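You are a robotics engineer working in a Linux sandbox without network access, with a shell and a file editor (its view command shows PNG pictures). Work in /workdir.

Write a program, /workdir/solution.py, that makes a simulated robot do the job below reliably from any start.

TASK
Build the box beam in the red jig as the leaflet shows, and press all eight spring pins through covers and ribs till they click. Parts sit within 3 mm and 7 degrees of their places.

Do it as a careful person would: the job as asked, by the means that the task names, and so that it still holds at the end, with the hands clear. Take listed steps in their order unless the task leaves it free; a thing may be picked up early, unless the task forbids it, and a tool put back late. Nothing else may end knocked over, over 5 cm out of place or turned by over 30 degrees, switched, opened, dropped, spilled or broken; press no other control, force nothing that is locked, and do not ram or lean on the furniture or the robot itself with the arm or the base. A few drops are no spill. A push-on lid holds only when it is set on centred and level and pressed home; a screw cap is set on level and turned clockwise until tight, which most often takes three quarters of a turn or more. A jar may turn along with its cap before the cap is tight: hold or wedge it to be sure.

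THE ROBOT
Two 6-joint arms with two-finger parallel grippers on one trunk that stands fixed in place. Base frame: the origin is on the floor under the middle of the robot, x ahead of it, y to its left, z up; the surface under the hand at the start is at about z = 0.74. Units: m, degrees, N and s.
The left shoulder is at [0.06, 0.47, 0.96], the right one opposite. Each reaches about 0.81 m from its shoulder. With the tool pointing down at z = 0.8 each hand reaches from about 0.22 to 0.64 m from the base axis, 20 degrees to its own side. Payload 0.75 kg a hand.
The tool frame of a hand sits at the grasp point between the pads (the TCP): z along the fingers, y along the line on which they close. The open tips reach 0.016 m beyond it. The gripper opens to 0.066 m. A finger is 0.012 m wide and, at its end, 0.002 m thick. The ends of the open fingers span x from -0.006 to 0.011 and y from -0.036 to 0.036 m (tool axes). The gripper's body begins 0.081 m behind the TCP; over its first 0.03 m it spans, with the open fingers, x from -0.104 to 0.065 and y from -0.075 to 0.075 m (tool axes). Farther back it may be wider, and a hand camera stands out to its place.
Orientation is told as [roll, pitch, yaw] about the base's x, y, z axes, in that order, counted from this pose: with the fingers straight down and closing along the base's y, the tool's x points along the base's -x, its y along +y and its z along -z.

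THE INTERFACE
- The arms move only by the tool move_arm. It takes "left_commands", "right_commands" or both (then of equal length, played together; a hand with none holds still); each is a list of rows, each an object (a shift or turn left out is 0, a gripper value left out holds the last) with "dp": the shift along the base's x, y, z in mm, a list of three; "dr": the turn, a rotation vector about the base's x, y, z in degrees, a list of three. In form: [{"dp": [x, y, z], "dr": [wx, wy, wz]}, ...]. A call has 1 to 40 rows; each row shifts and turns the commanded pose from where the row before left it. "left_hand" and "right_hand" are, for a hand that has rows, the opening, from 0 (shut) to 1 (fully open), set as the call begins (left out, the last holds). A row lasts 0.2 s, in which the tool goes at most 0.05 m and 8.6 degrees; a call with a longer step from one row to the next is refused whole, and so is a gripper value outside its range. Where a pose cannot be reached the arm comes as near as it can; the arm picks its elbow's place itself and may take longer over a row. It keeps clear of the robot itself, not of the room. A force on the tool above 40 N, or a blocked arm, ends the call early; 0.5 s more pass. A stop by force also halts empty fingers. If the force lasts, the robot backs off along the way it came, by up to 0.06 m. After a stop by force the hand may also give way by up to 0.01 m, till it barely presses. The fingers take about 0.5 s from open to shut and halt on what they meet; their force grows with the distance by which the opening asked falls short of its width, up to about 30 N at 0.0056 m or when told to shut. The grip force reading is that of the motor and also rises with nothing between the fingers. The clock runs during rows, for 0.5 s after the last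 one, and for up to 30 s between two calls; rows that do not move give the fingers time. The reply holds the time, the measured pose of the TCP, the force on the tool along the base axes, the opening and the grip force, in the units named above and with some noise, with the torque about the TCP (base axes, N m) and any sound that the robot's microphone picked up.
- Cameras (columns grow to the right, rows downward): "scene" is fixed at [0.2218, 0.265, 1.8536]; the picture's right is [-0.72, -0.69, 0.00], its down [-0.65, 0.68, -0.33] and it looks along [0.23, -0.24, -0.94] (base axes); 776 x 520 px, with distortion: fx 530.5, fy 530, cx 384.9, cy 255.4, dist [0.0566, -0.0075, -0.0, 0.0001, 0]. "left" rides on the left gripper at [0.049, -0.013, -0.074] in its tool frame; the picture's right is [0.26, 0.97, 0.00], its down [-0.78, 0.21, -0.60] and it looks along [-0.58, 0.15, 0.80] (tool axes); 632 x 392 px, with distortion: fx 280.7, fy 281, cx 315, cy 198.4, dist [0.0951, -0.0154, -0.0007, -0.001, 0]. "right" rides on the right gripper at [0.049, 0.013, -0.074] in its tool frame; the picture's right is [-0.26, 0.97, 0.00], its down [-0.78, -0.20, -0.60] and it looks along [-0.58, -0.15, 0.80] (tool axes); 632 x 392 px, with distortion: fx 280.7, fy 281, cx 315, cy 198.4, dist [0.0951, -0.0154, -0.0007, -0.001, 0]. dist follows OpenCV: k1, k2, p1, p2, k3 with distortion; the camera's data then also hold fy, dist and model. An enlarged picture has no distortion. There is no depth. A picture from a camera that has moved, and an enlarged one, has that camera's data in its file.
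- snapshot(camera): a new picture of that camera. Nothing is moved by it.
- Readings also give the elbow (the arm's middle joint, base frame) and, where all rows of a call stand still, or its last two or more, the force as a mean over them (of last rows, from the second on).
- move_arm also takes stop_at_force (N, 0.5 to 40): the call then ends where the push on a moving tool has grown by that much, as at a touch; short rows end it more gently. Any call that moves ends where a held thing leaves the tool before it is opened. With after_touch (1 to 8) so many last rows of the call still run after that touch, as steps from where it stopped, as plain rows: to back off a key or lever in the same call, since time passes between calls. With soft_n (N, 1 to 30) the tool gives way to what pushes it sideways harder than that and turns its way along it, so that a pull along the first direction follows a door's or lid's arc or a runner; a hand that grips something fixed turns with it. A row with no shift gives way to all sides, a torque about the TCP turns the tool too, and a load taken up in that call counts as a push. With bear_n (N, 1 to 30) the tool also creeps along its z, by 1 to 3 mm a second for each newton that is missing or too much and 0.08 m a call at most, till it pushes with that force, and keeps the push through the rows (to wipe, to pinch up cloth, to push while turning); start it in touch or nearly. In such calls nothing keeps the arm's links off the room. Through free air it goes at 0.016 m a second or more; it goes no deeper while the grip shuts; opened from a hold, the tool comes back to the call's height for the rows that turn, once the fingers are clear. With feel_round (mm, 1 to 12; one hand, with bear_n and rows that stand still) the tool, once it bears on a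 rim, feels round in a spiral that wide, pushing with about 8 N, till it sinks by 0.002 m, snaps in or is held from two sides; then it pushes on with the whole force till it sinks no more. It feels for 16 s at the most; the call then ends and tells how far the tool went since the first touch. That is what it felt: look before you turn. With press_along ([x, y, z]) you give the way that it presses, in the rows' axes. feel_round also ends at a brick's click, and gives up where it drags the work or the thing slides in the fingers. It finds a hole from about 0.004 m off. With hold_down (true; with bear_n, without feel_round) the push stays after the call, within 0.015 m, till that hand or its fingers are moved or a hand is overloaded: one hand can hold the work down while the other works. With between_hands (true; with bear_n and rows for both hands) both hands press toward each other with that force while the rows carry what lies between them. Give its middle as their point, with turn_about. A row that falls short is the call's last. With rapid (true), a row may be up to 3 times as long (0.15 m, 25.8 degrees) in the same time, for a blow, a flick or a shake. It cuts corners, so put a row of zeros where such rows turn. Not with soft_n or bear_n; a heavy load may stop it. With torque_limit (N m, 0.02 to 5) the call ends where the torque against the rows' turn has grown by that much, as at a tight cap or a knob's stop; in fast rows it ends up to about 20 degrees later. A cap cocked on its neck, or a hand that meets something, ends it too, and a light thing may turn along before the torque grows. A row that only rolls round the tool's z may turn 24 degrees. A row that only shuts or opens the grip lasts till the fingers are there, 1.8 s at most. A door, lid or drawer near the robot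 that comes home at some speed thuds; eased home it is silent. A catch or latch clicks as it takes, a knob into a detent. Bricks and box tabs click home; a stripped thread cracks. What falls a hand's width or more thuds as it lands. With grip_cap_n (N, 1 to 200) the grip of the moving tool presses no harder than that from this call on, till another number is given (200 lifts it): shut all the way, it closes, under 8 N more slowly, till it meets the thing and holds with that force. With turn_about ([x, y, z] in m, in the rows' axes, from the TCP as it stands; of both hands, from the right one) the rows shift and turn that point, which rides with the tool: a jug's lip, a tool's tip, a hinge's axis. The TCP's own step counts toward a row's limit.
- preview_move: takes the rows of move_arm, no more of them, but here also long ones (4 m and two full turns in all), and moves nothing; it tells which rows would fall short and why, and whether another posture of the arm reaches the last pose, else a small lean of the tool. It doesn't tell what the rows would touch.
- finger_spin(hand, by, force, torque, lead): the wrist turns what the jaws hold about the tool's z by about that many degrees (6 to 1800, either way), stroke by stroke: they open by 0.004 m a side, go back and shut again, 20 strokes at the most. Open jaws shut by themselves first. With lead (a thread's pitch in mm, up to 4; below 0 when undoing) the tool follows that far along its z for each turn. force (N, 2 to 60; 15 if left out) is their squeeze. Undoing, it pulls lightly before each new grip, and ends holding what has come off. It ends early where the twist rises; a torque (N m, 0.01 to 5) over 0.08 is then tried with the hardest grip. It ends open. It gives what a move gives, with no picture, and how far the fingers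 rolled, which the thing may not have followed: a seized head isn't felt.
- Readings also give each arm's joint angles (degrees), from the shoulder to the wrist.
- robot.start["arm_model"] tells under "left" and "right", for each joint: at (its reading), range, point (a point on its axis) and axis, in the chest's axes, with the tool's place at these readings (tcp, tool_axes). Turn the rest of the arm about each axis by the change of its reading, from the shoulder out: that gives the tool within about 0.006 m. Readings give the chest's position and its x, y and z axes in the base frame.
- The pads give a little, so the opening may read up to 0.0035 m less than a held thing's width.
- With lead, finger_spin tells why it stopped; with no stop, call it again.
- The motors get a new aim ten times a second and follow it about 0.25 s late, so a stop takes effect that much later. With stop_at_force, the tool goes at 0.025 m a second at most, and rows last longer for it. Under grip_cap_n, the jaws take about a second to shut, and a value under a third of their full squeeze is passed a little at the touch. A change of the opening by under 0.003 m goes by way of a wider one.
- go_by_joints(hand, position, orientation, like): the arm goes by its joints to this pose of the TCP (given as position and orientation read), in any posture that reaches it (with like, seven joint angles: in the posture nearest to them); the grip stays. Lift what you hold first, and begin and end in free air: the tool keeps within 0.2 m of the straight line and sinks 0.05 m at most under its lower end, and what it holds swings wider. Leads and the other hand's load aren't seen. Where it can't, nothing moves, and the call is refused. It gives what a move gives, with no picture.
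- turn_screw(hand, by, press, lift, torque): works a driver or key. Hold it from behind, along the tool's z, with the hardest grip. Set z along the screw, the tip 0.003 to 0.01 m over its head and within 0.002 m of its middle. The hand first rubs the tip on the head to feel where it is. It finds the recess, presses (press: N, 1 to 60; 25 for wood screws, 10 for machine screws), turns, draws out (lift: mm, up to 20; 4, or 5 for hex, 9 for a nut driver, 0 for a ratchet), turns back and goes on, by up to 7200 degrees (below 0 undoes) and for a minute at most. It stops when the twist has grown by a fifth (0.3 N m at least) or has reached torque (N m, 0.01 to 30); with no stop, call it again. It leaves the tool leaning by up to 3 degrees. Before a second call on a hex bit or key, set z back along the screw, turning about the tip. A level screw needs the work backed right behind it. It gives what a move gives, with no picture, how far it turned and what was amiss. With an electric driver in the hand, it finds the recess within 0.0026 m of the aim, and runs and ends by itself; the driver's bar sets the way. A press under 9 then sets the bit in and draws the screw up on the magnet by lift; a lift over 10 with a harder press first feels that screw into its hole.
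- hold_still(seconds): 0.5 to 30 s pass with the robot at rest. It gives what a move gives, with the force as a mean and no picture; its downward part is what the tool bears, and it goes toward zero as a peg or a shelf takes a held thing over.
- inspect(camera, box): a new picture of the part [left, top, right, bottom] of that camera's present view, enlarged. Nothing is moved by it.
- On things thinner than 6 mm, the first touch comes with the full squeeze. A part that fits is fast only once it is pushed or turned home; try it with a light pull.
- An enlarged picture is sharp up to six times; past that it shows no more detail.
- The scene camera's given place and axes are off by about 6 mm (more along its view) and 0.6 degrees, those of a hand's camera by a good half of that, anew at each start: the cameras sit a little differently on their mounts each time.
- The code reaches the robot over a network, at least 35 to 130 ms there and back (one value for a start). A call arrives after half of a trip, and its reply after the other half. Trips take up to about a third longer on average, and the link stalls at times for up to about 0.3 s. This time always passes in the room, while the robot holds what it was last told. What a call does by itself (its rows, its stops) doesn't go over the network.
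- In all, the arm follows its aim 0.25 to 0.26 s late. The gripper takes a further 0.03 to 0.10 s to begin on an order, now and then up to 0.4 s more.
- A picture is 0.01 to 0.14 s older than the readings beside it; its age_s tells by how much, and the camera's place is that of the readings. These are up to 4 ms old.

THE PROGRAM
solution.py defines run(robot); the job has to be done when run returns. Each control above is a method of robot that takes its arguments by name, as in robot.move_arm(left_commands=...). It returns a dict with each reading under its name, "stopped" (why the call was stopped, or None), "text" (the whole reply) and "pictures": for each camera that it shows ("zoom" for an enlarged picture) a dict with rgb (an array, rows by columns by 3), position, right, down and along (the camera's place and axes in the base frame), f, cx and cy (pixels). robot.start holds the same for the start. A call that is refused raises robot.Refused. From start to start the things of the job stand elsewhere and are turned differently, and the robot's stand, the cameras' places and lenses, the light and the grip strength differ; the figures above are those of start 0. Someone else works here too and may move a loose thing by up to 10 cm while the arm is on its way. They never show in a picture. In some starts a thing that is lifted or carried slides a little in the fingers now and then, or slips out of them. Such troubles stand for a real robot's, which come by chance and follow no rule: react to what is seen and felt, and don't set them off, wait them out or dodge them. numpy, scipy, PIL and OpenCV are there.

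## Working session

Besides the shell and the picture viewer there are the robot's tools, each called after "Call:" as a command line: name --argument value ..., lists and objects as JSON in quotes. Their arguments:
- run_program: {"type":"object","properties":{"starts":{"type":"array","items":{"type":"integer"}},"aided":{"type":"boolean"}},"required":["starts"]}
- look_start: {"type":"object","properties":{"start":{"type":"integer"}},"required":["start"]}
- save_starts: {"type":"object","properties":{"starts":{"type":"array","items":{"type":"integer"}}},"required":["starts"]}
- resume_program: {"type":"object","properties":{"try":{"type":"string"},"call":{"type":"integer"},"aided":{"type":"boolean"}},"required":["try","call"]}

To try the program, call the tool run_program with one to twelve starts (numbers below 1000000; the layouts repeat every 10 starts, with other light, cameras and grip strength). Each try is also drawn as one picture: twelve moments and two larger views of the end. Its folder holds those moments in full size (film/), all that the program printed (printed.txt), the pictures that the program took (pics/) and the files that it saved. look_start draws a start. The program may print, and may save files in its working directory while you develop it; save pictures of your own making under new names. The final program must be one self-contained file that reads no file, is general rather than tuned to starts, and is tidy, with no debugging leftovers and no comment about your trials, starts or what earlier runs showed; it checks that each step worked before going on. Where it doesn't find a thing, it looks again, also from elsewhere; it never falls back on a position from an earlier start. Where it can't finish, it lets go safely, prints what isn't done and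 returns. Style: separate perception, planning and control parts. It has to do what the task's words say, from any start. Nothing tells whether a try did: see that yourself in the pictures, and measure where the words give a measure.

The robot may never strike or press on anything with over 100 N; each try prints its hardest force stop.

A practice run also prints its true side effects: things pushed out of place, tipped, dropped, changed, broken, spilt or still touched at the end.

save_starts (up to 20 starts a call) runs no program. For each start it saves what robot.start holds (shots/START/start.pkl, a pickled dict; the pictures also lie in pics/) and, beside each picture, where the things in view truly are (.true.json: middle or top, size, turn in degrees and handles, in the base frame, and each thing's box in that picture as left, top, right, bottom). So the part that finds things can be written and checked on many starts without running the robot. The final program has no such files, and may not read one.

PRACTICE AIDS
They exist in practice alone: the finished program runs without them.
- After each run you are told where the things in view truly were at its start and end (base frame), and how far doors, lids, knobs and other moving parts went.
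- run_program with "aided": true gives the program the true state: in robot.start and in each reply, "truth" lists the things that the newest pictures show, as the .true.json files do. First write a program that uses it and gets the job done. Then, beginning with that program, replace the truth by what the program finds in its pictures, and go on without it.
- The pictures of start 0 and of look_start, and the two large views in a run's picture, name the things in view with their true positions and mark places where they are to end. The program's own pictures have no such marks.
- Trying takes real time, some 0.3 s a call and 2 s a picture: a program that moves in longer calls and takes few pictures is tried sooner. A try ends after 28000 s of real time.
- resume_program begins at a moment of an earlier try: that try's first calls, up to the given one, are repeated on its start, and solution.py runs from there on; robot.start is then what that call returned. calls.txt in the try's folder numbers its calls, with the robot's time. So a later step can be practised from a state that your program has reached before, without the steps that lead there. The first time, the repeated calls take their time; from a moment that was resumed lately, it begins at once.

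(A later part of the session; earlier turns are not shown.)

```bash
cd /workdir && ls && wc -l src/*.py && cat dev/build.py && cat src/i_job.py
```

```text
dev
pics
runs
shots
solution.py
src
start0
   212 src/a_geometry.py
   183 src/b_shapes.py
   285 src/c1_fitting.py
   218 src/c2_survey.py
   190 src/d_kinematics.py
   638 src/e_planning.py
   253 src/f_arm.py
   258 src/g_cell.py
   331 src/h_skills.py
   153 src/i_job.py
  2721 total
import sys,glob
parts=sorted(glob.glob('/workdir/src/*.py'))
s=''.join(open(p).read() for p in parts)
for tail in sys.argv[1:]: s+='\n\n'+open(tail).read()
open('/workdir/solution.py','w').write(s)
compile(s,'solution.py','exec'); print(len(s.splitlines()),'lines')


# ======================================================================================
# THE JOB
# ======================================================================================

GOALS = ([Goal(CHANNEL, np.eye(4), 13)]
         + [Goal(RIB, level_pose((x, 0, 2), yaw), 44) for x, yaw in ((33, 0), (95, 180), (-33, 180), (-95, 0))]
         + [Goal(BAFFLE, pose((x, 0, 2)), 44) for x in (128, 0, -128)]
         + [Goal(COVER, pose((x, 0, 40)), 28) for x in (64, -64)]
         + [Goal(PIN, pose((half * x, y, 30.3)), 11.7) for half in (1, -1) for y in (-16.5, 16.5) for x in (94, 34)])
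STEPS_PER_GOAL, SETBACKS_PER_GOAL = 70, 14


class Job:
    """Fills the goals in the leaflet's order. Each step is chosen afresh from what is known of the bench."""

    def __init__(self, robot):
        self.bench = Bench(robot)
        self.hands, self.models = Hands(self.bench), [arm.model for arm in self.bench.arms]
        self.at_hand = None

    def open_goals(self):
        return GOALS[len(self.bench.of(None, "set")):]

    def channel(self):
        """The channel's pose in the jig, which leaves it a little play."""
        seat = shifted(self.bench.of(JIG)[0].at, 10 * Z)
        for placed in self.bench.of(CHANNEL, "set"):
            at = max((placed.at @ twin for twin in CHANNEL.twins), key=lambda at: at[:3, 0] @ seat[:3, 0])
            return nudged(seat, np.clip(gap(seat, at), -CHANNEL_PLAY, CHANNEL_PLAY))
        return seat

    def goals_before(self, thing):
        return list(itertools.takewhile(lambda goal: goal.kind is not thing.kind, self.open_goals()))

    def planner(self, thing):
        earlier = self.goals_before(thing)
        return Planner(self.models, self.open_goals()[len(earlier)], earlier, self.channel(),
                       self.bench.obstacles(thing), self.bench.table_edge)

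    def must_move(self, thing):
        """Whether a part whose turn hasn't come is in the way, or would be hard to get at once the beam has grown."""
        bench, channel = self.bench, self.channel()
        shape, at = self.open_goals()[0].filled(channel)
        if thing.state == "perched" or Room([(thing.kind.shape, thing.at)]).clearance(shape, at, 2) < 2:
            return True
        built = [(other.kind.shape, other.at) for other in bench.of(None, "fixed", "set")]
        later = Room(built + [goal.filled(channel) for goal in self.goals_before(thing)])
        if thing.kind is BAFFLE or thing.failures + thing.pushes > 9:
            return False
        cost = taking_cost(self.models, thing.kind, thing.at, later, HARD_TAKING)
        return cost > HARD_TAKING or cost > EASY_TAKING and taking_cost(self.models, thing.kind, thing.at, bench.room(thing), cost) < cost - 2

    def take(self, things):
        """Picks up the easiest of these parts; if that is hard or has failed, it is pushed free. False if neither can be done."""
        moves = [(self.planner(thing).from_table(thing.at, thing.failures), thing) for thing in things]
        moves.sort(key=lambda pair: pair[0].rank() + 2 * pair[1].failures if pair[0] else 99 + pair[1].failures)
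        for move, thing in moves:
            self.at_hand = thing
            cost = move.taking_cost if move and thing.failures % 4 < 3 else np.inf
            push = (cost > EASY_TAKING if thing.state == "loose" else np.isinf(cost)) and freeing_push(
                self.models, thing.kind, thing.at, self.bench.room(thing), self.bench.table_edge,
                thing.failures % 3 + max(thing.pushes - 3, 0))
            if push and push.cost() + 2 < cost:
                self.hands.push(thing, push)
            elif move:
                self.hands.pick_up(thing, move)
            if push or move:
                return True
        return False

    def deliver(self, arm):
        """Takes a held part to its goal, to the other hand, or to a better place on the table."""
        thing = self.at_hand = arm.load
        planner = self.planner(thing)
        move = planner.from_hand(arm.model, thing.held_grasp())
        if move is None:
            self.hands.discard(arm)
            self.bench.survey()
        elif move.final:
            self.hands.build_in(arm, planner.goal, move.destination)
        elif move.taker:
            self.hands.hand_over(arm, move)
        else:
            self.hands.set_down(arm, move.destination)

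    def advance(self):
        """Takes the next step toward the first open goal."""
        bench, goal = self.bench, self.open_goals()[0]
        home = goal.poses(self.channel())[0]
        for arm in bench.arms:
            if arm.load:
                return self.deliver(arm)
        for thing in bench.of(PIN, "perched"):
            if goal.kind is PIN and stands_in_hole(thing.at, home) and thing.failures % 4 < 3:
                self.at_hand = thing
                return self.hands.press_home(thing, home)
        for thing in bench.of(None, "perched", "loose"):
            if thing.kind is not goal.kind and self.must_move(thing) and self.take([thing]):
                return
        things = bench.of(goal.kind, "perched") or bench.of(goal.kind, "loose")
        if not things:
            raise Setback(f"no {goal.kind.name} is to be seen")
        if not self.take(things):
            raise Setback(f"no hand gets at the {goal.kind.name}")

    def recover(self):
        """After a setback: gets the hands clear, and looks over the table again unless a part is still held."""
        if self.at_hand:
            self.at_hand.failures += 1
        for arm in self.bench.arms:
            if not arm.parked:
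                self.hands.back_off(arm)
        if not self.bench.of(None, "held"):
            self.bench.survey()

    def fill(self, goal):
        """Works at a goal; tells whether it got filled."""
        step, setbacks = self.advance, 0
        for _ in range(STEPS_PER_GOAL):
            try:
                step()
                step = self.advance
            except (Setback, ValueError, cv2.error) as setback:
                print(setback)
                step, setbacks = self.recover, setbacks + 1
            if goal not in self.open_goals() or setbacks > SETBACKS_PER_GOAL:
                break
        return goal not in self.open_goals()

    def leave(self):
        """Lays down whatever is held, and takes the hands away."""
        for arm in self.bench.arms:
            if arm.load:
                self.hands.back_off(arm)
            if arm.load:
                self.hands.discard(arm)
        self.bench.park(*self.bench.arms)


def run(robot):
    job = Job(robot)
    try:
        job.bench.take_stock()
        for goal in GOALS:
            if not job.fill(goal):
                break
        job.leave()
    except Setback as setback:
        print(setback)
    missing = [goal.kind.name for goal in job.open_goals()]
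    print("Not done: " + ", ".join(missing) if missing else "The beam is built and all eight pins are home.")
```

```bash
cd /workdir && cat src/h_skills.py | head -420
```

```text
# ======================================================================================
# CONTROL: handling the parts
# ======================================================================================

FINGERTIPS = np.array([2.5, 0, 16])
PIN_PROBES = [np.zeros(3)] + [radius * about_z(angle)[:, 0] for radius, angles in
                              ((2.2, (0, 180, 60, 240, 120, 300)), (3.8, (30, 210, 90, 270, 150, 330))) for angle in angles]


class Hands:
    """Picks parts up, passes them on, sets them down and builds them in. A step that fails raises a Setback."""

    def __init__(self, bench):
        self.bench = bench

    def visit(self, thing, side, approach, opening):
        """Brings a hand near a part that lies about, and takes a close look. Gives the arm and how far the part was off."""
        bench, arm, before = self.bench, self.bench.summon(side), thing.at
        lookout = stand_off(arm.model, shifted(thing.at @ approach, 10 * Z), arm.carried(opening), bench.room())
        arm.travel(lookout, bench.room(), opening)
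        view = arm.look()
        for stand in bench.of(PIN_STAND):
            if Room([(stand.kind.shape, stand.at)]).clearance(thing.kind.shape, thing.at, 25) < 25:
                bench.recognise(view, stand)
        if not bench.recognise(view, thing):
            thing.state = "lost"
            bench.refuted.append((thing.kind, thing.at))
            raise Setback(f"the {thing.kind.name} is not where it was")
        thing.sighted = True
        return arm, gap(before, thing.at)

    def reach_down(self, arm, tool, opening, thing, width=0):
        """Brings the fingers down beside a part of some width. If the table would stop one, they close in on the way."""
        landing = (hand_on_table(opening, arm.side, tool)[1] - tool)[2, 3]
        complaint = f"the fingers don't get down beside the {thing.kind.name}"
        arm.glide(shifted(tool, HOVER * Z), shifted(tool, (landing + 11) * Z), opening=opening)
        arm.lower(tool, FINGERTIPS, (landing + 4, landing * (landing > 3)), 3 + landing * (landing <= 3), complaint)
        if landing > 3:
            arm.grip(min(width + 7, opening))
            arm.lower(tool, FINGERTIPS, (1,), landing + 3, complaint)

    def pick_up(self, thing, move):
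        """Takes a part. Leaves it if a close look shows that the planned grasp won't do."""
        arm, surprise = self.visit(thing, move.side, move.approach, move.opening)
        if np.linalg.norm(surprise[3:]) > 30 or not move.still_fits(arm.model, thing.kind, thing.at, self.bench.room(thing)):
            return
        tool = thing.at @ move.approach
        self.reach_down(arm, tool, move.opening, thing, move.grasp.width)
        self.close_on(arm, thing, move.grasp, move.twist.any() or not move.grasp.fine)
        arm.glide(shifted(arm.tool, HOVER * Z))
        self.check_hold(arm, arm.look())

    def push(self, thing, push):
        """Slides a part over the table with the shut fingers."""
        known, (arm, surprise) = thing.sighted, self.visit(thing, push.side, push.approach, 40)
        if np.linalg.norm(surprise) > (6 if known else 1):
            return
        tool, thing.pushes = thing.at @ push.approach, thing.pushes + 1
        self.reach_down(arm, tool, 0, thing)
        arm.glide(shifted(tool, push.way), free=False)
        arm.step_to(shifted(tool, push.way), FINGERTIPS, 0, free=False)
        arm.glide(shifted(arm.tool, HOVER * Z - 4 * unit(push.way)), free=False)
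        before, thing.at, thing.state, thing.sighted = thing.at, push.outcome, "loose", False
        self.bench.survey()
        thing.failures = thing.failures + 1 if thing.kind.resemble(before, thing.at) else 0

    def close_on(self, arm, thing, grasp, any_hold=False):
        """Shuts the fingers on a part, which turns and shifts it to lie square between them.

        They shut gently at first on a pin, which a hard pinch in the wrong place would shoot away.
        Any hold may be kept on a part that is hard to get at: it serves to bring the part to a better place.
        """
        opening, in_hand = arm.opening, inverse(arm.tool) @ thing.at
        for force in (5, 9) * (thing.kind is PIN):
            if arm.width > grasp.width + 3:
                arm.grip(0, force)
        sound = thing.kind is not PIN or 0.9 * grasp.width < arm.width < grasp.width + 3
        if sound:
            arm.grip(0)
        width = arm.width
        if not (sound and grasp.matches(width)):
            if any_hold and arm.holds_something():
                arm.hold(thing, in_hand, Grasp(grasp.tool, grasp.point, width, fine=False))
            else:
                arm.grip(opening)
            raise Setback(f"the fingers shut to {width:.0f} mm on the {thing.kind.name}")
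        closing, pinched = in_hand[:3, :3] @ grasp.tool[:3, 1], carry(in_hand, grasp.point)
        square = turn(unit(np.cross(closing, Y)) * angle_between(closing, Y))
        arm.hold(thing, pose(pinched * [1, 0, 1], square) @ shifted(in_hand, -pinched), grasp)

    def check_hold(self, arm, view):
        """Sees how the part sits in the fingers now; tells how far it has slid or swung."""
        thing = arm.load
        spreads = [thing.slip_doubt(arm.tool, *slip) for slip in ((0.6, 0.8, 0.6), (3, 6, 2), (8, 25, 4))]
        screens = [(other.kind.shape, other.at) for other in self.bench.of(None, "set")]
        fit = likeliest_fit([view], thing.kind, arm.tool @ thing.in_hand, spreads, screens)
        if not (fit.shows(thing.kind) and arm.holds_something()):
            raise Setback(f"the {thing.kind.name} is not seen in the fingers")
        slide = gap(arm.tool @ thing.in_hand, fit.at)
        thing.at, thing.in_hand = fit.at, inverse(arm.tool) @ fit.at
        return max(np.linalg.norm(slide[:3]), np.linalg.norm(slide[3:]))

    def let_go(self, arm, state):
        """Opens the fingers as far as there is room, and lifts the hand off the part."""
        thing, room = arm.load, self.bench.room()
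        thing.at, thing.state, arm.load = arm.tool @ thing.in_hand, state, None
        openings = [min(thing.grasp.width + spare, FULL_OPENING) for spare in SPARES + (4,)]
        roomy = [opening for opening in openings if all(
            room.clearance(hand_shape(opening, arm.side), shifted(arm.tool, rise * Z), 2) > 1.5 for rise in (0, 10, 24))]
        arm.grip((roomy + openings[-1:])[0])
        self.withdraw(arm)

    def withdraw(self, arm):
        above = raised(arm.model, shifted(arm.tool, HOVER * Z), np.zeros((1, 3)), 0)
        arm.glide(above, stand_off(arm.model, above, arm.carried(), self.bench.room(), 25))

    def set_down(self, arm, destination):
        """Puts the held part on the table. Keeps it if it turns out to have slipped far."""
        thing = arm.load
        arm.travel(shifted(destination @ inverse(thing.in_hand), HOVER * Z), self.bench.room())
        if self.check_hold(arm, arm.look()) > 5:
            return
        tool, point = destination @ inverse(thing.in_hand), thing.kind.middle(thing.in_hand)
        arm.glide(shifted(tool, 22 * Z), shifted(tool, 9 * Z))
        arm.step_to(tool, point, 3)
        arm.step_to(tool, point, -1, free=False)
        self.let_go(arm, "loose")
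        thing.at = shifted(destination, (thing.kind.middle(thing.at) - thing.kind.middle(destination)) * [1, 1, 0])
        thing.failures = 0

    def discard(self, arm):
        """Lowers a part onto free table, however it sits in the fingers, and lets it go."""
        tool = dropping_tool(arm.model, self.bench.room(), self.bench.table_edge)
        arm.travel(shifted(tool, 75 * Z), self.bench.room())
        for height in range(66, 0, -7):
            arm.step_to(tool, FINGERTIPS, height, free=False)
            if arm.height(tool, FINGERTIPS) > height + 3.5:
                break
        self.let_go(arm, "lost")

    def back_off(self, arm):
        """After a setback: lifts the hand clear, and sees whether it still holds its part."""
        if arm.load and not arm.holds_something():
            arm.load.at, arm.load.state, arm.load = arm.tool @ arm.load.in_hand, "lost", None
        arm.glide(raised(arm.model, arm.tool, np.zeros((1, 3)), arm.tool[2, 3] + 45), free=False)
        if arm.load:
            try:
                self.check_hold(arm, arm.look())
            except Setback:
                self.discard(arm)

    def hand_over(self, giver, move):
        """Holds the part out; the other hand looks at it, comes along its fingers and takes it."""
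        bench, thing, taker = self.bench, giver.load, self.bench.other(giver)
        giver.travel(move.destination @ inverse(thing.in_hand), bench.room())
        self.check_hold(giver, giver.look())
        tool, opening = thing.at @ move.taker.approach, min(thing.grasp.width + 16, FULL_OPENING)
        taker.travel(shifted(tool, -90 * tool[:3, 2]), bench.room_for(taker), move.taker.opening)
        try:
            taker.glide(shifted(tool, -45 * tool[:3, 2]))
            fit = fit_shape([taker.look()], thing.kind.shape, thing.at, doubt(3, 1), [(fingers_shape(giver.width), giver.tool)])
            if fit.support < 0.35:
                raise Setback(f"the {taker.side} hand doesn't see the {thing.kind.name} that is held out")
            thing.at, tool = fit.at, fit.at @ move.taker.approach
            taker.glide(shifted(tool, -25 * tool[:3, 2]), tool)
            taker.nudge(taker.miss(tool, 16 * Z))
            self.close_on(taker, thing, move.taker.grasp)
            giver.load = None
            giver.grip(opening)
        finally:
            idle = taker if giver.load else giver
            idle.glide(shifted(idle.tool, -90 * idle.tool[:3, 2]))
            bench.park(idle)
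        self.check_hold(taker, taker.look())

    def look_across(self, holder, destination):
        """The other hand looks at a part that is held over its place, from a side that the holder's camera lacks.

        Gives the pose to aim at, which makes up for what the holder's camera has got wrong.
        """
        bench, thing, other = self.bench, holder.load, self.bench.other(holder)
        tool = best_view(other.model, thing.kind.middle(thing.at), (240, 300, 380), bench.room_for(other),
                         lambda sight: 5 * (1 - abs(sight @ holder.tool[:3, 1])))
        if tool is None:
            return destination
        other.travel(tool, bench.room_for(other), FULL_OPENING)
        holder.take(other.reply)
        thing.at = holder.tool @ thing.in_hand
        view = bench.true_up(other.look(), destination)
        close = other.look(view.box_round(thing.kind.shape, thing.at, 3))
        close.camera = view.camera
        bench.park(other)
        slip, sight = thing.slip_doubt(holder.tool, 4, 8, 1.0), np.r_[unit(thing.at[:3, 3] - close.camera[:3, 3]), 0, 0, 0]
        spread = slip + doubt(0.6, 0.3) + 9 * np.outer(sight, sight)
        fit = fit_shape([close], thing.kind.shape, thing.at, spread, [(fingers_shape(holder.width), holder.tool)])
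        if not fit.shows(thing.kind):
            return destination
        return destination @ inverse(nudged(thing.at, slip @ np.linalg.solve(spread, gap(thing.at, fit.at)))) @ thing.at

    def aim_at(self, arm, aim, leeway=4.0):
        """Looks at the held part and at the beam; gives a pose in the beam as this arm has to aim at it."""
        view = arm.look()
        if self.check_hold(arm, view) > leeway:
            raise Setback(f"the {arm.load.kind.name} has slid in the fingers")
        return self.bench.seen_place(view, aim)

    def build_in(self, arm, goal, destination):
        """Puts the held part in its place. Keeps it if it turns out to have slipped far."""
        bench, thing = self.bench, arm.load
        above = shifted(destination @ inverse(thing.in_hand), (goal.rise + 10) * Z)
        arm.travel(stand_off(arm.model, above, arm.carried(), bench.room(), 25), bench.room())
        view = arm.look()
        if self.check_hold(arm, view) > 5:
            return
        place, aim, arm.sounds = bench.seen_place(view, destination), destination, []
        if thing.kind is BAFFLE or thing.kind is not CHANNEL and thing.failures % 2:
            aim = self.look_across(arm, destination)
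        {COVER: self.slip_in, PIN: self.plug_in}.get(thing.kind, self.lower_in)(arm, goal, place @ inverse(destination) @ aim, aim)
        self.let_go(arm, "perched")
        self.check_set(arm, thing, destination)

    def lower_in(self, arm, goal, place, aim):
        """Lowers a channel, rib or baffle between its guides, which take it the last bit of the way.

        Ears are kept to the near side of their notches, since an arm that bears on something slides outward.
        """
        thing = arm.load
        near = -1.8 * aim[:3, 0] * (aim[:3, 0] @ arm.model.outward(arm.tool))
        arm.line_up(place @ inverse(thing.in_hand), thing.in_hand[:3, 3], goal.rise + 3, 3.0 if thing.kind is CHANNEL else 1.0)
        tool, foot = self.aim_at(arm, aim) @ inverse(thing.in_hand), thing.in_hand[:3, 3]
        for height, leeway in ((13, 4), (10, 4), (0, 11.5)) if thing.kind is CHANNEL else ((36, 3.5), (27, 4), (21, 4), (17, 4), (8, 3.5), (0, 8)):
            if arm.height(tool, foot) > height + 1:
                arm.step_to(shifted(tool, near * (height > 15)), foot, height, free=False)
            for force in (5, 8, 11):
                if arm.height(tool, foot) > height + leeway:
                    arm.press(force)
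                    self.aim_at(arm, aim)
                    tool = shifted(tool, -arm.miss(tool, foot) * [1, 1, 0])
            if arm.height(tool, foot) > height + leeway:
                raise Setback(f"the {thing.kind.name} is held up, {arm.height(tool, foot):.0f} mm short")

    def slip_in(self, arm, goal, place, aim):
        """A cover has no lead-in. It goes in askew and leans on the farther baffle, then on the far wall.

        That way the shoulder keeps turning one way, and the sagging arm is pushed into the corner, not out of it.
        """
        thing, away = arm.load, aim[:3, 3] - arm.linkage.shoulder
        far_end, far_side = (unit(axis * [1, 1, 0]) * np.sign(axis @ away) for axis in aim[:3, :2].T)

        def askew(along, across, pitch, roll):
            step = np.r_[along * far_end + across * far_side, np.cross(Z, pitch * far_end + roll * far_side)]
            return nudged(place, step) @ inverse(thing.in_hand)

        arm.line_up(askew(-3, -3, 5, 0), thing.in_hand[:3, 3], 40, 1.5)
        place, foot = self.aim_at(arm, aim), thing.in_hand[:3, 3]
        arm.lower(askew(-3, -3, 5, 0), foot, (34, 29), 2.5, "the cover doesn't get past the first baffle")
        arm.lower(askew(0.8, -3, 5, 0), foot, (25, 19), 2.5, "the cover doesn't get past the second baffle")
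        arm.glide(shifted(askew(0, -3, 0, 6), 13 * Z), free=False)
        place, foot = self.aim_at(arm, aim), thing.in_hand[:3, 3]
        arm.lower(askew(0, -3, 0, 6), foot, (9.5, 6), 1.8, "the cover doesn't get past the far wall")
        arm.lower(askew(0, 3.5, 0, 6), foot, (4.5, 2.5), 3.5, "the cover doesn't get down on the ribs")

    def plug_in(self, arm, goal, place, aim):
        """Probes for the hole with the pin's tip, then presses the pin in."""
        thing, surface = arm.load, goal.rise
        for offset in PIN_PROBES[:7 + 6 * (thing.failures > 1)]:
            arm.line_up(shifted(place, offset) @ inverse(thing.in_hand), thing.in_hand[:3, 3], goal.rise + 4, 0.8)
            place = self.aim_at(arm, aim)
            probe, tip = shifted(place, offset) @ inverse(thing.in_hand), thing.in_hand[:3, 3]
            arm.step_to(probe, tip, goal.rise + 1)
            arm.step_to(probe, tip, goal.rise - 3, free=False)
            arm.press(4)
            surface = max(surface, arm.height(probe, tip))
            if arm.height(probe, tip) < surface - 2.7:
                self.aim_at(arm, aim)
                return self.press_in(arm, probe, tip, (8, 11, 14, 17))
        raise Setback("the pin doesn't find its hole")

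    def press_in(self, arm, home, point, forces):
        """Bears down on a pin ever harder, till it snaps or a point of the tool has passed its place in the home pose."""
        begin = arm.miss(home, point)
        for force in forces:
            if "snap" in arm.sounds or arm.height(home, point) < -2:
                break
            if np.linalg.norm((arm.miss(home, point) - begin)[:2]) > 4:
                raise Setback("the pin slides aside")
            arm.press(force)
        arm.press(0)

    def press_home(self, thing, destination):
        """Pinches the plunger of a pin that stands in its hole, and bears down on its collar."""
        bench = self.bench
        move = pressing_move([arm.model for arm in bench.arms], destination, bench.room(thing))
        if move is None:
            raise Setback("no hand gets at the standing pin")
        arm, standing = bench.summon(move.side), thing.at[2, 3] - destination[2, 3]
        above = shifted(destination @ move.approach, (standing + 10) * Z)
        arm.travel(stand_off(arm.model, above, arm.carried(move.opening), bench.room(), 25), bench.room(), move.opening)
        home, point = bench.seen_place(arm.look(), destination) @ move.approach, carry(inverse(move.approach), move.grasp.point)
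        arm.line_up(home, point, standing + 10, 1.2)
        arm.lower(home, point, (standing + 5, standing + 1.5), 3, "the fingers don't get down beside the plunger")
        arm.sounds = []
        arm.grip(0)
        try:
            self.press_in(arm, home, point, (8, 11, 14, 17, 20, 24))
        finally:
            arm.grip(move.opening)
        self.withdraw(arm)
        self.check_set(arm, thing, destination)

    def check_set(self, arm, thing, destination):
        """Looks from two sides, or three if in doubt, whether a part that was let go sits in its place."""
        bench, kind = self.bench, thing.kind
        snapped = kind is PIN and "snap" in arm.sounds
        views = [] if snapped else [bench.true_up(arm.look(), destination)]
        for _ in range(0 if snapped else 2):
            view = bench.look_at(kind.middle(destination), 45, views)
            views += [bench.true_up(view, destination)] if view else []
            fit = likeliest_fit(views, kind, destination, [doubt(0.6, 0.8), doubt(3, 5), doubt(8, 15)], bench.shapes(thing))
            if fit.shows(kind) and kind.agree(fit.at, destination):
                break
        if snapped or fit.shows(kind) and kind.agree(fit.at, destination):
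            thing.at, thing.state = fit.at if kind is CHANNEL else destination, "set"
        elif fit.shows(kind):
            thing.at = fit.at
            raise Setback(f"the {kind.name} isn't home")
        else:
            thing.state = "lost"
            raise Setback(f"the {kind.name} is not seen in its place")
```

```bash
cd /workdir && cat src/g_cell.py && grep -n "def shows" -A14 src/c1_fitting.py && grep -n "shows(" src/*.py
```

```text
# ======================================================================================
# CONTROL: what is known of the table, and how the robot looks for it
# ======================================================================================

SURVEYED = np.array([200, -680]), np.array([900, 680])
SEARCHED = [np.array([x, side * y, TABLE]) for side in (-1, 1) for x, y in ((400, 110), (650, 110), (720, 350), (560, 520), (400, 350))]


class Thing:
    """A thing on the bench. It is loose on the table, held, set in the beam, perched on the beam, fixed, or lost."""

    def __init__(self, kind, at, state="loose"):
        self.kind, self.at, self.state = kind, at, state
        self.in_hand, self.grasp, self.failures, self.pushes, self.sighted = None, None, 0, 0, False

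    def lies(self):
        return self.state not in ("held", "lost")

    def held_grasp(self):
        return Grasp(inverse(self.in_hand), self.grasp.point, self.grasp.width, 0, self.grasp.fine)

    def slip_doubt(self, tool, slide, swing, side):
        """Doubt about a held part, which may slide and swing between the pads, but only a little across them."""
        lever = -(tool @ self.in_hand)[:3, :3] @ self.grasp.point
        return doubt((slide, side / 3 + 0.1, slide), (side, swing, side), tool, lever)


def covered(view, things):
    """The pixels that these things take up."""
    taken = np.zeros(view.seen.shape, bool)
    for thing in filter(Thing.lies, things):
        rim = 1 if thing.state == "loose" else 7
        taken |= cv2.dilate(silhouette(view, thing.kind.shape, thing.at), np.ones((rim, rim))) > 0
    return taken


class Bench:
    """The two arms, the cameras, and the things that they have found."""

    def __init__(self, robot):
        self.robot = robot
        self.arms = [Arm(robot, "left"), Arm(robot, "right")]
        self.things, self.table_edge, self.refuted = [], 290.0, []
        self.scene = View(robot.start["pictures"]["scene"])

    def of(self, kind, *states):
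        """The things of a kind, or of any if it is None, that are in one of the states, or in any if none is named."""
        return [thing for thing in self.things if kind in (None, thing.kind) and thing.state in (states or (thing.state,))]

    def shapes(self, *left_out):
        return [(thing.kind.shape, thing.at) for thing in self.things if thing not in left_out and thing.lies()]

    def obstacles(self, *left_out):
        return self.shapes(*left_out) + [(PLATFORM, np.eye(4))]

    def room(self, *left_out):
        return Room(self.obstacles(*left_out))

    def other(self, arm):
        return self.arms[arm is self.arms[0]]

    def room_for(self, arm):
        other = self.other(arm)
        return Room(self.obstacles() + [(shape, other.tool @ at) for shape, at in other.carried()])

    def park(self, *arms):
        for arm in arms:
            arm.park(self.room_for(arm))

    def summon(self, side):
        """The arm of that side, once the other is out of its way."""
        arm = self.arms[side == "right"]
        self.park(self.other(arm))
        return arm

    def look_at(self, target, slope, earlier_views=()):
        """A hand's picture of a place from about that many degrees above the table, and from a new side if it can be."""
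        sights = [unit(target - view.camera[:3, 3]) for view in earlier_views]

        def dislike(sight):
            return ((90 - angle_between(sight, -Z) - slope) / 20) ** 2 + sum(max(4 - angle_between(sight, s) / 10, 0) for s in sights)

        for arm in sorted(self.arms, key=lambda arm: np.linalg.norm(target - arm.linkage.shoulder) + 250 * arm.parked):
            tool = best_view(arm.model, target, (170, 230, 310), self.room(), dislike)
            if tool is not None:
                self.summon(arm.side).travel(tool, self.room(), FULL_OPENING)
                return arm.look()
        return None

    def recognise(self, view, thing):
        """Takes the pose of a thing that lies about from a hand's picture; tells whether it was there."""
        kind, screens = thing.kind, self.shapes(thing)
        if thing.state == "perched":
            fit = likeliest_fit([view], kind, thing.at, [doubt(1, 1.5), doubt(3, 6)], screens)
        else:
            fit = resting_fit(view, kind, thing.at, screens)
        if fit.shows(kind):
            thing.at = kind.tidy(fit.at)
        doubtful = not fit.shows(kind) or thing.state == "loose" and buried(kind, fit.at, screens) > 4
        return kind in PLATES and doubtful and self.find_leaning(view, thing, kind.middle(thing.at), 70) or fit.shows(kind)

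    def seen_place(self, view, place):
        """Where a pose in the beam lies for this picture's arm, going by the jig and by what is built."""
        marks = [thing for thing in self.of(JIG) + self.of(None, "set") if thing.kind is not PIN]
        screens = [(thing.kind.shape, thing.at) for thing in self.of(None, "held", "loose", "perched") + self.of(PIN, "set")]
        beam = joined([(thing.kind.shape, inverse(place) @ thing.at) for thing in marks])
        fit = fit_shape([view], beam, place, doubt(1.5, 0.3), screens)
        return fit.at if fit.shows(JIG) else place

    def true_up(self, view, place):
        """The view, with its camera moved so that the beam round that place is seen where it is."""
        view.camera = place @ inverse(self.seen_place(view, place)) @ view.camera
        return view

    def scene_views(self, low, high):
        """Enlarged pictures of the scene camera that cover a patch of the table."""
        grid = np.stack(np.meshgrid(*(np.arange(a, b, 20.0) for a, b in zip(low, high)), [TABLE]), -1).reshape(-1, 3)
        pixels = self.scene.project(grid)
        pixels = pixels[self.scene.shows(pixels)]
        distance = np.linalg.norm(np.median(grid, axis=0) - self.scene.camera[:3, 3])
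        size = self.scene.size * min(0.8 * self.scene.f / distance, 1.0)
        views = []
        while len(pixels):
            corner = np.clip(pixels[pixels[:, 0].argmin()] - 20, 0, None)
            corner[1] = pixels[pixels[:, 0] < corner[0] + size[0] - 20, 1].min() - 20
            corner = np.clip(corner, 0, self.scene.size - size)
            box = np.r_[corner, corner + size].astype(int).tolist()
            views.append(View(self.robot.inspect(camera="scene", box=box)["pictures"]["zoom"], self.scene.camera))
            inner = np.where(corner > 0, corner + 8, -1), np.where(corner + size < self.scene.size - 1, corner + size - 8, 1e4)
            pixels = pixels[~((pixels > inner[0]) & (pixels < inner[1])).all(1)]
        return views

    def calibrate(self, jig):
        """Each hand looks at the jig and at its own fingers from several sides. Gives the jig's true pose."""
        calibration = Calibration([arm.model for arm in self.arms], jig)
        for arm in self.arms:
            outward = 1 if arm.side == "left" else -1
            for tilt, swing, roll, opening in ((5, 0, 0, 66), (25, -40, -60, 50), (35, 0, -140, 66),
                                               (45, 25, 120, 36), (20, 45, 70, 66), (30, -35, 160, 50)):
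                target = calibration.jig()[:3, 3] + 50 * outward * Y
                tool = viewpoint(arm.model, target, 230, tilt, outward * swing, outward * roll)
                arm.travel(tool, self.room(), opening)
                view = arm.look()
                camera, view.camera, view.screens = view.camera, np.eye(4), []
                fit = fit_shape([view], fingers_shape(arm.width), arm.model.told_fingers, doubt(4.5, 0.35))
                if fit.support > 0.5:
                    calibration.see_fingers(arm.model, fit)
                view.camera, view.screens = arm.model.camera(arm.q), [(fingers_shape(arm.width), arm.tool)]
                fit = fit_shape([view], JIG.shape, calibration.jig(), calibration.expected_doubt(arm.model, arm.q), tries=10)
                if fit.support > 0.5:
                    calibration.see_jig(arm.model, arm.q, inverse(view.camera) @ fit.at, fit.spread)
            self.park(arm)
        return calibration.jig()

    def close_views(self, places):
        """The hands' pictures of some places on the table, each with its place; they are taken only when asked for."""
        for place in places:
            view = self.look_at(np.r_[place[:2], TABLE], 70)
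            if view is not None:
                yield view, place

    def find_jig(self, top):
        """The jig's rough pose: in this top view or, failing that, in a picture of a hand's camera."""
        for view in itertools.chain([top], (from_above(view, place, 300) for view, place in self.close_views(SEARCHED))):
            for fit in find_resting(view, self.unexplained(view, colour_masks(view), JIG), JIG):
                return fit.at
        raise Setback("the jig is not to be seen")

    def take_stock(self):
        """Finds the jig, calibrates arms and scene camera on it, and finds everything else."""
        self.park(*self.arms)
        views = self.scene_views(*SURVEYED)
        top = top_view(views, *SURVEYED, 0.8)
        self.add_leaflet(top, colour_masks(top))
        rough_jig = self.find_jig(top)
        seen = fit_shape([top], JIG.shape, rough_jig, doubt((8, 8, 12), (0.1, 0.1, 1))).at
        jig = self.calibrate(rough_jig)
        self.scene.camera = shifted(self.scene.camera, (TABLE - seen[2, 3]) * Z)
        self.scene.camera = jig @ inverse(level_pose((*seen[:2, 3], TABLE), yaw_of(seen))) @ self.scene.camera
        for view in views:
            view.camera = self.scene.camera
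        self.things = []
        self.first_survey(top_view(views, *SURVEYED, 0.8), jig)
        self.search()

    def add_leaflet(self, top, masks):
        leaflet = find_leaflet(top, masks)
        if leaflet is not None:
            self.things.append(Thing(LEAFLET, leaflet, "fixed"))

    def unexplained(self, view, masks, kind):
        """The pixels of a kind's colour that no known thing takes up. Things may lie on the jig, and pins on anything."""
        others = self.of(LEAFLET) + self.of(PIN) if kind is PIN else [thing for thing in self.things if thing.kind is not JIG]
        return masks[kind.colour] & ~covered(view, others)

    def first_survey(self, top, jig):
        masks = colour_masks(top)
        self.table_edge = find_table_edge(top)
        self.add_leaflet(top, masks)
        self.things.append(Thing(JIG, jig, "fixed"))
        for fit in find_resting(top, self.unexplained(top, masks, PIN_STAND), PIN_STAND)[:1]:
            self.things.append(Thing(PIN_STAND, fit.at, "fixed"))
        for fit in find_resting(top, self.unexplained(top, masks, FULL_RACK), FULL_RACK)[:1]:
            self.things += [Thing(RACK, fit.at, "fixed")] + [Thing(BAFFLE, fit.at @ slot) for slot in RACK_SLOTS]
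        for kind in (CHANNEL, RIB, BAFFLE, COVER, PIN):
            self.things += [Thing(kind, np.eye(4), "lost") for _ in range(kind.count - len(self.of(kind)))]
        self.find_lost(top, masks)

    def find_lost(self, view, masks, refuted=()):
        """Gives the lost things the places at which the picture shows things of their kind, but for refuted ones.

        A thing keeps the pose that a hand's camera has found if the picture agrees with it.
        """
        for kind in (CHANNEL, RIB, BAFFLE, COVER, PIN):
            for rests in (kind.rests[:1], kind.rests[1:]):
                if not (rests and self.of(kind, "lost")):
                    continue
                for fit in find_resting(view, self.unexplained(view, masks, kind), kind, rests, self.shapes()):
                    lost = self.of(kind, "lost")
                    taken = [at for other, at in refuted if other is kind] + [thing.at for thing in self.of(kind) if thing.lies()]
                    if lost and fit.merit > (0.38 if kind is PIN else 0.52) and not any(kind.overlap(fit.at, at) for at in taken):
                        thing = min(lost, key=lambda thing: np.linalg.norm(kind.middle(thing.at) - kind.middle(fit.at)))
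                        thing.state, thing.sighted = "loose", thing.sighted and kind.resemble(thing.at, fit.at)
                        thing.at = thing.at if thing.sighted else kind.tidy(fit.at)

    def find_leaning(self, view, thing, place, reach):
        """Tries poses other than its rests for a thing: near its last one, and where its colour is left over round a place."""
        kind, screens, top = thing.kind, self.shapes(thing), from_above(view, place, reach)
        others = [other for other in self.of(kind) + self.of(LEAFLET) + self.of(RACK) if other is not thing]
        guesses = kind.flips(thing.at) + colour_guesses(top, colour_masks(top)[kind.colour] & ~covered(top, others), kind)
        fit = max((leaning_fit(view, kind, guess, screens) for guess in guesses), key=lambda fit: fit.merit)
        taken = any(kind.overlap(fit.at, other.at) for other in others if other.kind is kind and other.lies())
        if fit.merit > 0.48 and fit.points > 60 and not taken:
            thing.at, thing.state, thing.sighted = fit.at, "loose" if kind.lies_flat(fit.at) else "perched", True
            return True
        return False

    def survey(self):
        """Finds the loose things anew, but for the baffles, which stand nearly edge-on to the scene camera."""
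        self.park(*self.arms)
        top = top_view(self.scene_views(*SURVEYED), *SURVEYED, 0.8)
        for thing in self.of(None, "loose"):
            if thing.kind is not BAFFLE:
                thing.state = "lost"
        self.find_lost(top, colour_masks(top), self.refuted)
        self.search()

    def search(self):
        """Looks for the lost things with the hands' cameras: where they were last seen, then all over the table."""
        traces = [thing.kind.middle(thing.at) for thing in self.of(None, "lost") if thing.at[2, 3] > TABLE - 10]
        for view, place in self.close_views(itertools.takewhile(lambda _: self.of(None, "lost"), traces + SEARCHED)):
            top = from_above(view, place, 200)
            self.find_lost(top, colour_masks(top))
            for thing in self.of(None, "lost"):
                if thing.kind in PLATES:
                    self.find_leaning(view, thing, place, 200)
50:    def shows(self, pixels, border=3):
51-        return ((pixels > border) & (pixels < self.size - 1 - border)).all(-1)
52-
53-    def on_level(self, pixels, height):
54-        """Where the rays of these pixels meet a level plane."""
55-        flat = (np.asarray(pixels, float) - self.middle) / self.f
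56-        rays = np.concatenate([flat, np.ones_like(flat[..., :1])], -1) @ self.camera[:3, :3].T
57-        return self.camera[:3, 3] + rays * (height - self.camera[2, 3]) / np.minimum(rays[..., 2:], -1e-3)
58-
59-    def hidden(self, points, screens, margin):
60-        """Which points lie behind one of the screens, each a (shape, pose)."""
61-        out = np.zeros(len(points), bool)
62-        for shape, at in screens:
63-            back = inverse(at)
64-            rest = np.flatnonzero(~out)
--
170:    def shows(self, kind):
171-        return self.support > 0.6 or self.support > kind.clarity and self.firmness > 0.72 * kind.clarity
172-
173-    def differs_from(self, other):
174-        away = gap(other.at, self.at)
175-        return away @ np.linalg.solve(self.spread + other.spread, away) > 9
176-
177-
178-def doubt(shift, turns, axes=None, lever=(0, 0, 0)):
179-    """Covariance of a nudge from standard deviations along and about some axes. The lever leads from pivot to origin."""
180-    both = np.kron(np.eye(2), np.eye(3) if axes is None else axes[:3, :3])
181-    both[:3, 3:] = np.cross(both[3:, 3:].T, lever).T * (np.pi / 180)
182-    return both @ np.diag(np.r_[np.broadcast_to(shift, 3), np.broadcast_to(turns, 3)] ** 2.0) @ both.T
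183-
184-
src/c1_fitting.py:50:    def shows(self, pixels, border=3):
src/c1_fitting.py:117:        keep = np.flatnonzero(view.shows(view.project(world)) & ((world - view.camera[:3, 3]) @ view.camera[:3, 2] > 20))
src/c1_fitting.py:170:    def shows(self, kind):
src/c1_fitting.py:285:    return next(fit for fit in fits if fit.merit > top.merit - (0.09 if fit.shows(kind) and not fit.differs_from(top) else 0.04))
src/g_cell.py:99:        if fit.shows(kind):
src/g_cell.py:101:        doubtful = not fit.shows(kind) or thing.state == "loose" and buried(kind, fit.at, screens) > 4
src/g_cell.py:102:        return kind in PLATES and doubtful and self.find_leaning(view, thing, kind.middle(thing.at), 70) or fit.shows(kind)
src/g_cell.py:110:        return fit.at if fit.shows(JIG) else place
src/g_cell.py:121:        pixels = pixels[self.scene.shows(pixels)]
src/h_skills.py:99:        if not (fit.shows(thing.kind) and arm.holds_something()):
src/h_skills.py:198:        if not fit.shows(thing.kind):
src/h_skills.py:322:            if fit.shows(kind) and kind.agree(fit.at, destination):
src/h_skills.py:324:        if snapped or fit.shows(kind) and kind.agree(fit.at, destination):
src/h_skills.py:326:        elif fit.shows(kind):
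```

```bash
cd /workdir && sed -n 150,285p src/c1_fitting.py && grep -n "clarity" src/*.py && cat dev/ed.py
```

```text
        across = np.sqrt(((gx * nx + gy * ny) ** 2).sum(-1))
        clean = np.maximum(across - 1.5 * np.sqrt(((gy * nx - gx * ny) ** 2).sum(-1)), 0)[:, 1:-1]
        before, here, after = across[:, :-2], across[:, 1:-1], across[:, 2:]
        strength = np.where((here >= before) & (here > after), clean / (clean + 1), 0)
        best = (strength * np.exp(-0.5 * (offsets[1:-1] / reach) ** 2)).argmax(1)
        pick = (np.arange(len(best)), best)
        bend = np.minimum(before[pick] - 2 * here[pick] + after[pick], -1e-6)
        return offsets[1:-1][best] + np.clip(0.5 * (before[pick] - after[pick]) / bend, -0.5, 0.5), strength[pick]


class Fit:
    """A fitted pose, its covariance, and the share of its edges (0 to 1) that the pictures bear out.

    Its firmness is that share for the direction of shift that is borne out least.
    """

    def __init__(self, at, spread, support=0.0, firmness=0.0, points=0):
        self.at, self.spread, self.support, self.firmness, self.points = at, spread, support, firmness, points
        self.merit = (2 * support + firmness) / 3

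    def shows(self, kind):
        return self.support > 0.6 or self.support > kind.clarity and self.firmness > 0.72 * kind.clarity

    def differs_from(self, other):
        away = gap(other.at, self.at)
        return away @ np.linalg.solve(self.spread + other.spread, away) > 9


def doubt(shift, turns, axes=None, lever=(0, 0, 0)):
    """Covariance of a nudge from standard deviations along and about some axes. The lever leads from pivot to origin."""
    both = np.kron(np.eye(2), np.eye(3) if axes is None else axes[:3, :3])
    both[:3, 3:] = np.cross(both[3:, 3:].T, lever).T * (np.pi / 180)
    return both @ np.diag(np.r_[np.broadcast_to(shift, 3), np.broadcast_to(turns, 3)] ** 2.0) @ both.T


def refine(traces, at, guess, spread, reaches):
    """Pulls the traced edges onto the pictures' edges, within ever smaller reaches (pixels)."""
    prior = np.linalg.inv(spread)
    for reach in reaches:
        normal_matrix, pull = prior.copy(), prior @ gap(at, guess)
        found, total = np.zeros((3, 3)), 0.5 * np.eye(3)
        for trace in traces:
            pixels, normal, change = trace.linearise(at)
            offset, strength = trace.match(pixels, normal, reach)
            rows = np.einsum("ni,nij->nj", normal, change)
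            weight = trace.weight * strength / (1 + (offset / (0.7 * reach)) ** 2) * (0.25 / max(1.0, reach / 1.5))
            normal_matrix += (rows.T * weight) @ rows
            pull += rows.T @ (weight * offset)
            shifts = rows[:, :3] / np.maximum(np.linalg.norm(rows[:, :3], axis=1, keepdims=True), 1e-9)
            found += (shifts.T * trace.weight * strength * np.exp(-0.5 * (offset / 1.2) ** 2)) @ shifts
            total += (shifts.T * trace.weight) @ shifts
        at = nudged(at, np.linalg.solve(normal_matrix, pull))
    support, spare = np.trace(found) / np.trace(total), 0.01 * np.trace(total) * np.eye(3)
    firmness = np.linalg.eigvals(np.linalg.solve(total + spare, found + support * (spare + 0.5 * np.eye(3)))).real.min()
    return Fit(at, np.linalg.inv(normal_matrix), support, firmness, np.trace(total))


def likely_nudges(traces, at, spread, many):
    """Searches the doubt round a pose from coarse to fine; gives the best distinct nudges."""
    random = np.random.default_rng(1)
    root = np.linalg.cholesky(spread)
    probes = []
    for trace in traces:
        pixels, normal, change = trace.linearise(at)
        some = random.permutation(len(pixels))[:220]
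        bins = np.rint(np.arctan2(normal[some, 1], normal[some, 0]) / np.pi * View.DIRECTIONS).astype(int)
        probes.append((trace.view, pixels[some].astype(np.float32), bins % View.DIRECTIONS,
                       (change[some] @ root).astype(np.float32), trace.weight[some] * len(pixels) / len(some)))
    moves = np.concatenate([p[3].reshape(-1, 6) for p in probes])
    gains, modes = np.linalg.eigh(2 * moves.T.astype(float) @ moves / len(moves))
    gains = np.sqrt(np.maximum(gains, 1e-9))

    def scores(draws, shrink):
        total = np.zeros(len(draws))
        for view, pixels, bins, change, weight in probes:
            maps = view.edge_maps(shrink)
            cells = (pixels[:, :, None] + change @ draws.T.astype(np.float32)) / shrink + 1
            column = np.clip(cells[:, 0], 0, maps.shape[2] - 1).astype(np.int32)
            row = np.clip(cells[:, 1], 0, maps.shape[1] - 1).astype(np.int32)
            total += weight @ maps.ravel()[(bins[:, None] * maps.shape[1] + row) * maps.shape[2] + column]
        return total / sum(p[4].sum() for p in probes) * (1 - 0.006 * (draws ** 2).sum(1))

    def distinct(draws, score, apart, most):
        places, chosen = draws @ modes * gains, []
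        score = score.copy()
        while len(chosen) < most and score.max() > -1e8:
            chosen.append(score.argmax())
            score[np.linalg.norm(places - places[chosen[-1]], axis=1) < apart] = -1e9
        return draws[chosen]

    shrink = next((s for s in (2, 4, 8) if np.prod(np.maximum(3 * gains / s, 1)) < 12000), 16)
    draws = np.vstack([np.zeros(6), 1.2 * random.standard_normal((4000, 6))])
    for _ in range(2):
        best = distinct(draws, scores(draws, shrink), 1.5 * shrink, 24)
        jitter = random.standard_normal((len(best), 50, 6)) * np.minimum(0.6 * shrink / gains, 0.6)
        draws = np.vstack([best, (best[:, None] + jitter @ modes.T).reshape(-1, 6)])
    while shrink > 2:
        shrink //= 2
        best = distinct(draws, scores(draws, shrink), 2.0 * shrink, 16)
        jitter = random.standard_normal((len(best), 70, 6)) * np.minimum(0.7 * shrink / gains, 0.5)
        draws = np.vstack([best, (best[:, None] + jitter @ modes.T).reshape(-1, 6)])
    return distinct(draws, scores(draws, shrink), 3.0, many) @ root.T


def fit_shape(views, shape, guess, spread, screens=(), tries=6):
    """The pose near the guess in which the shape's edges agree best with the views."""

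    def traces_at(at):
        return [t for t in (Trace(view, shape, at, screens) for view in views) if len(t.points) >= 12]

    def merit(fit):
        away = gap(guess, fit.at)
        return fit.merit * (1 - 0.004 * away @ np.linalg.solve(spread, away))

    traces = traces_at(guess)
    if not traces:
        return Fit(guess, spread)
    fits = [refine(traces, nudged(guess, step), guess, spread, (3, 2, 1.5, 1.2))
            for step in likely_nudges(traces, guess, spread, tries)]
    finals = []
    for fit in sorted(fits, key=merit, reverse=True)[:2]:
        traces = traces_at(fit.at)
        if traces:
            finals.append(refine(traces, fit.at, guess, spread, (2.5, 2, 1.5, 1.2, 1.0)))
    return max(finals, key=merit) if finals else Fit(guess, spread)


def likeliest_fit(views, kind, guess, spreads, screens=()):
    """Fits with ever wider doubts. A wider fit counts only if the views bear it out clearly better."""
    fits = []
    for spread in spreads:
        fits.append(fit_shape(views, kind.shape, guess, spread, screens))
        top = max(fits, key=lambda fit: fit.merit)
        if len(fits) > 1 and top.merit > 0.5:
            break
    return next(fit for fit in fits if fit.merit > top.merit - (0.09 if fit.shows(kind) and not fit.differs_from(top) else 0.04))
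src/b_shapes.py:123:    Its clarity is the least share of its edges that a picture of it shows.
src/b_shapes.py:134:        self.clarity = 0.33 if isinstance(shape, TurnedShape) else 0.4
src/c1_fitting.py:171:        return self.support > 0.6 or self.support > kind.clarity and self.firmness > 0.72 * kind.clarity
def sub(path, old, new, count=1):
    path='/workdir/'+path if not path.startswith('/') else path
    s=open(path).read(); assert s.count(old)==count or (count==0 and old in s),(path,old,s.count(old)); open(path,'w').write(s.replace(old,new))
```

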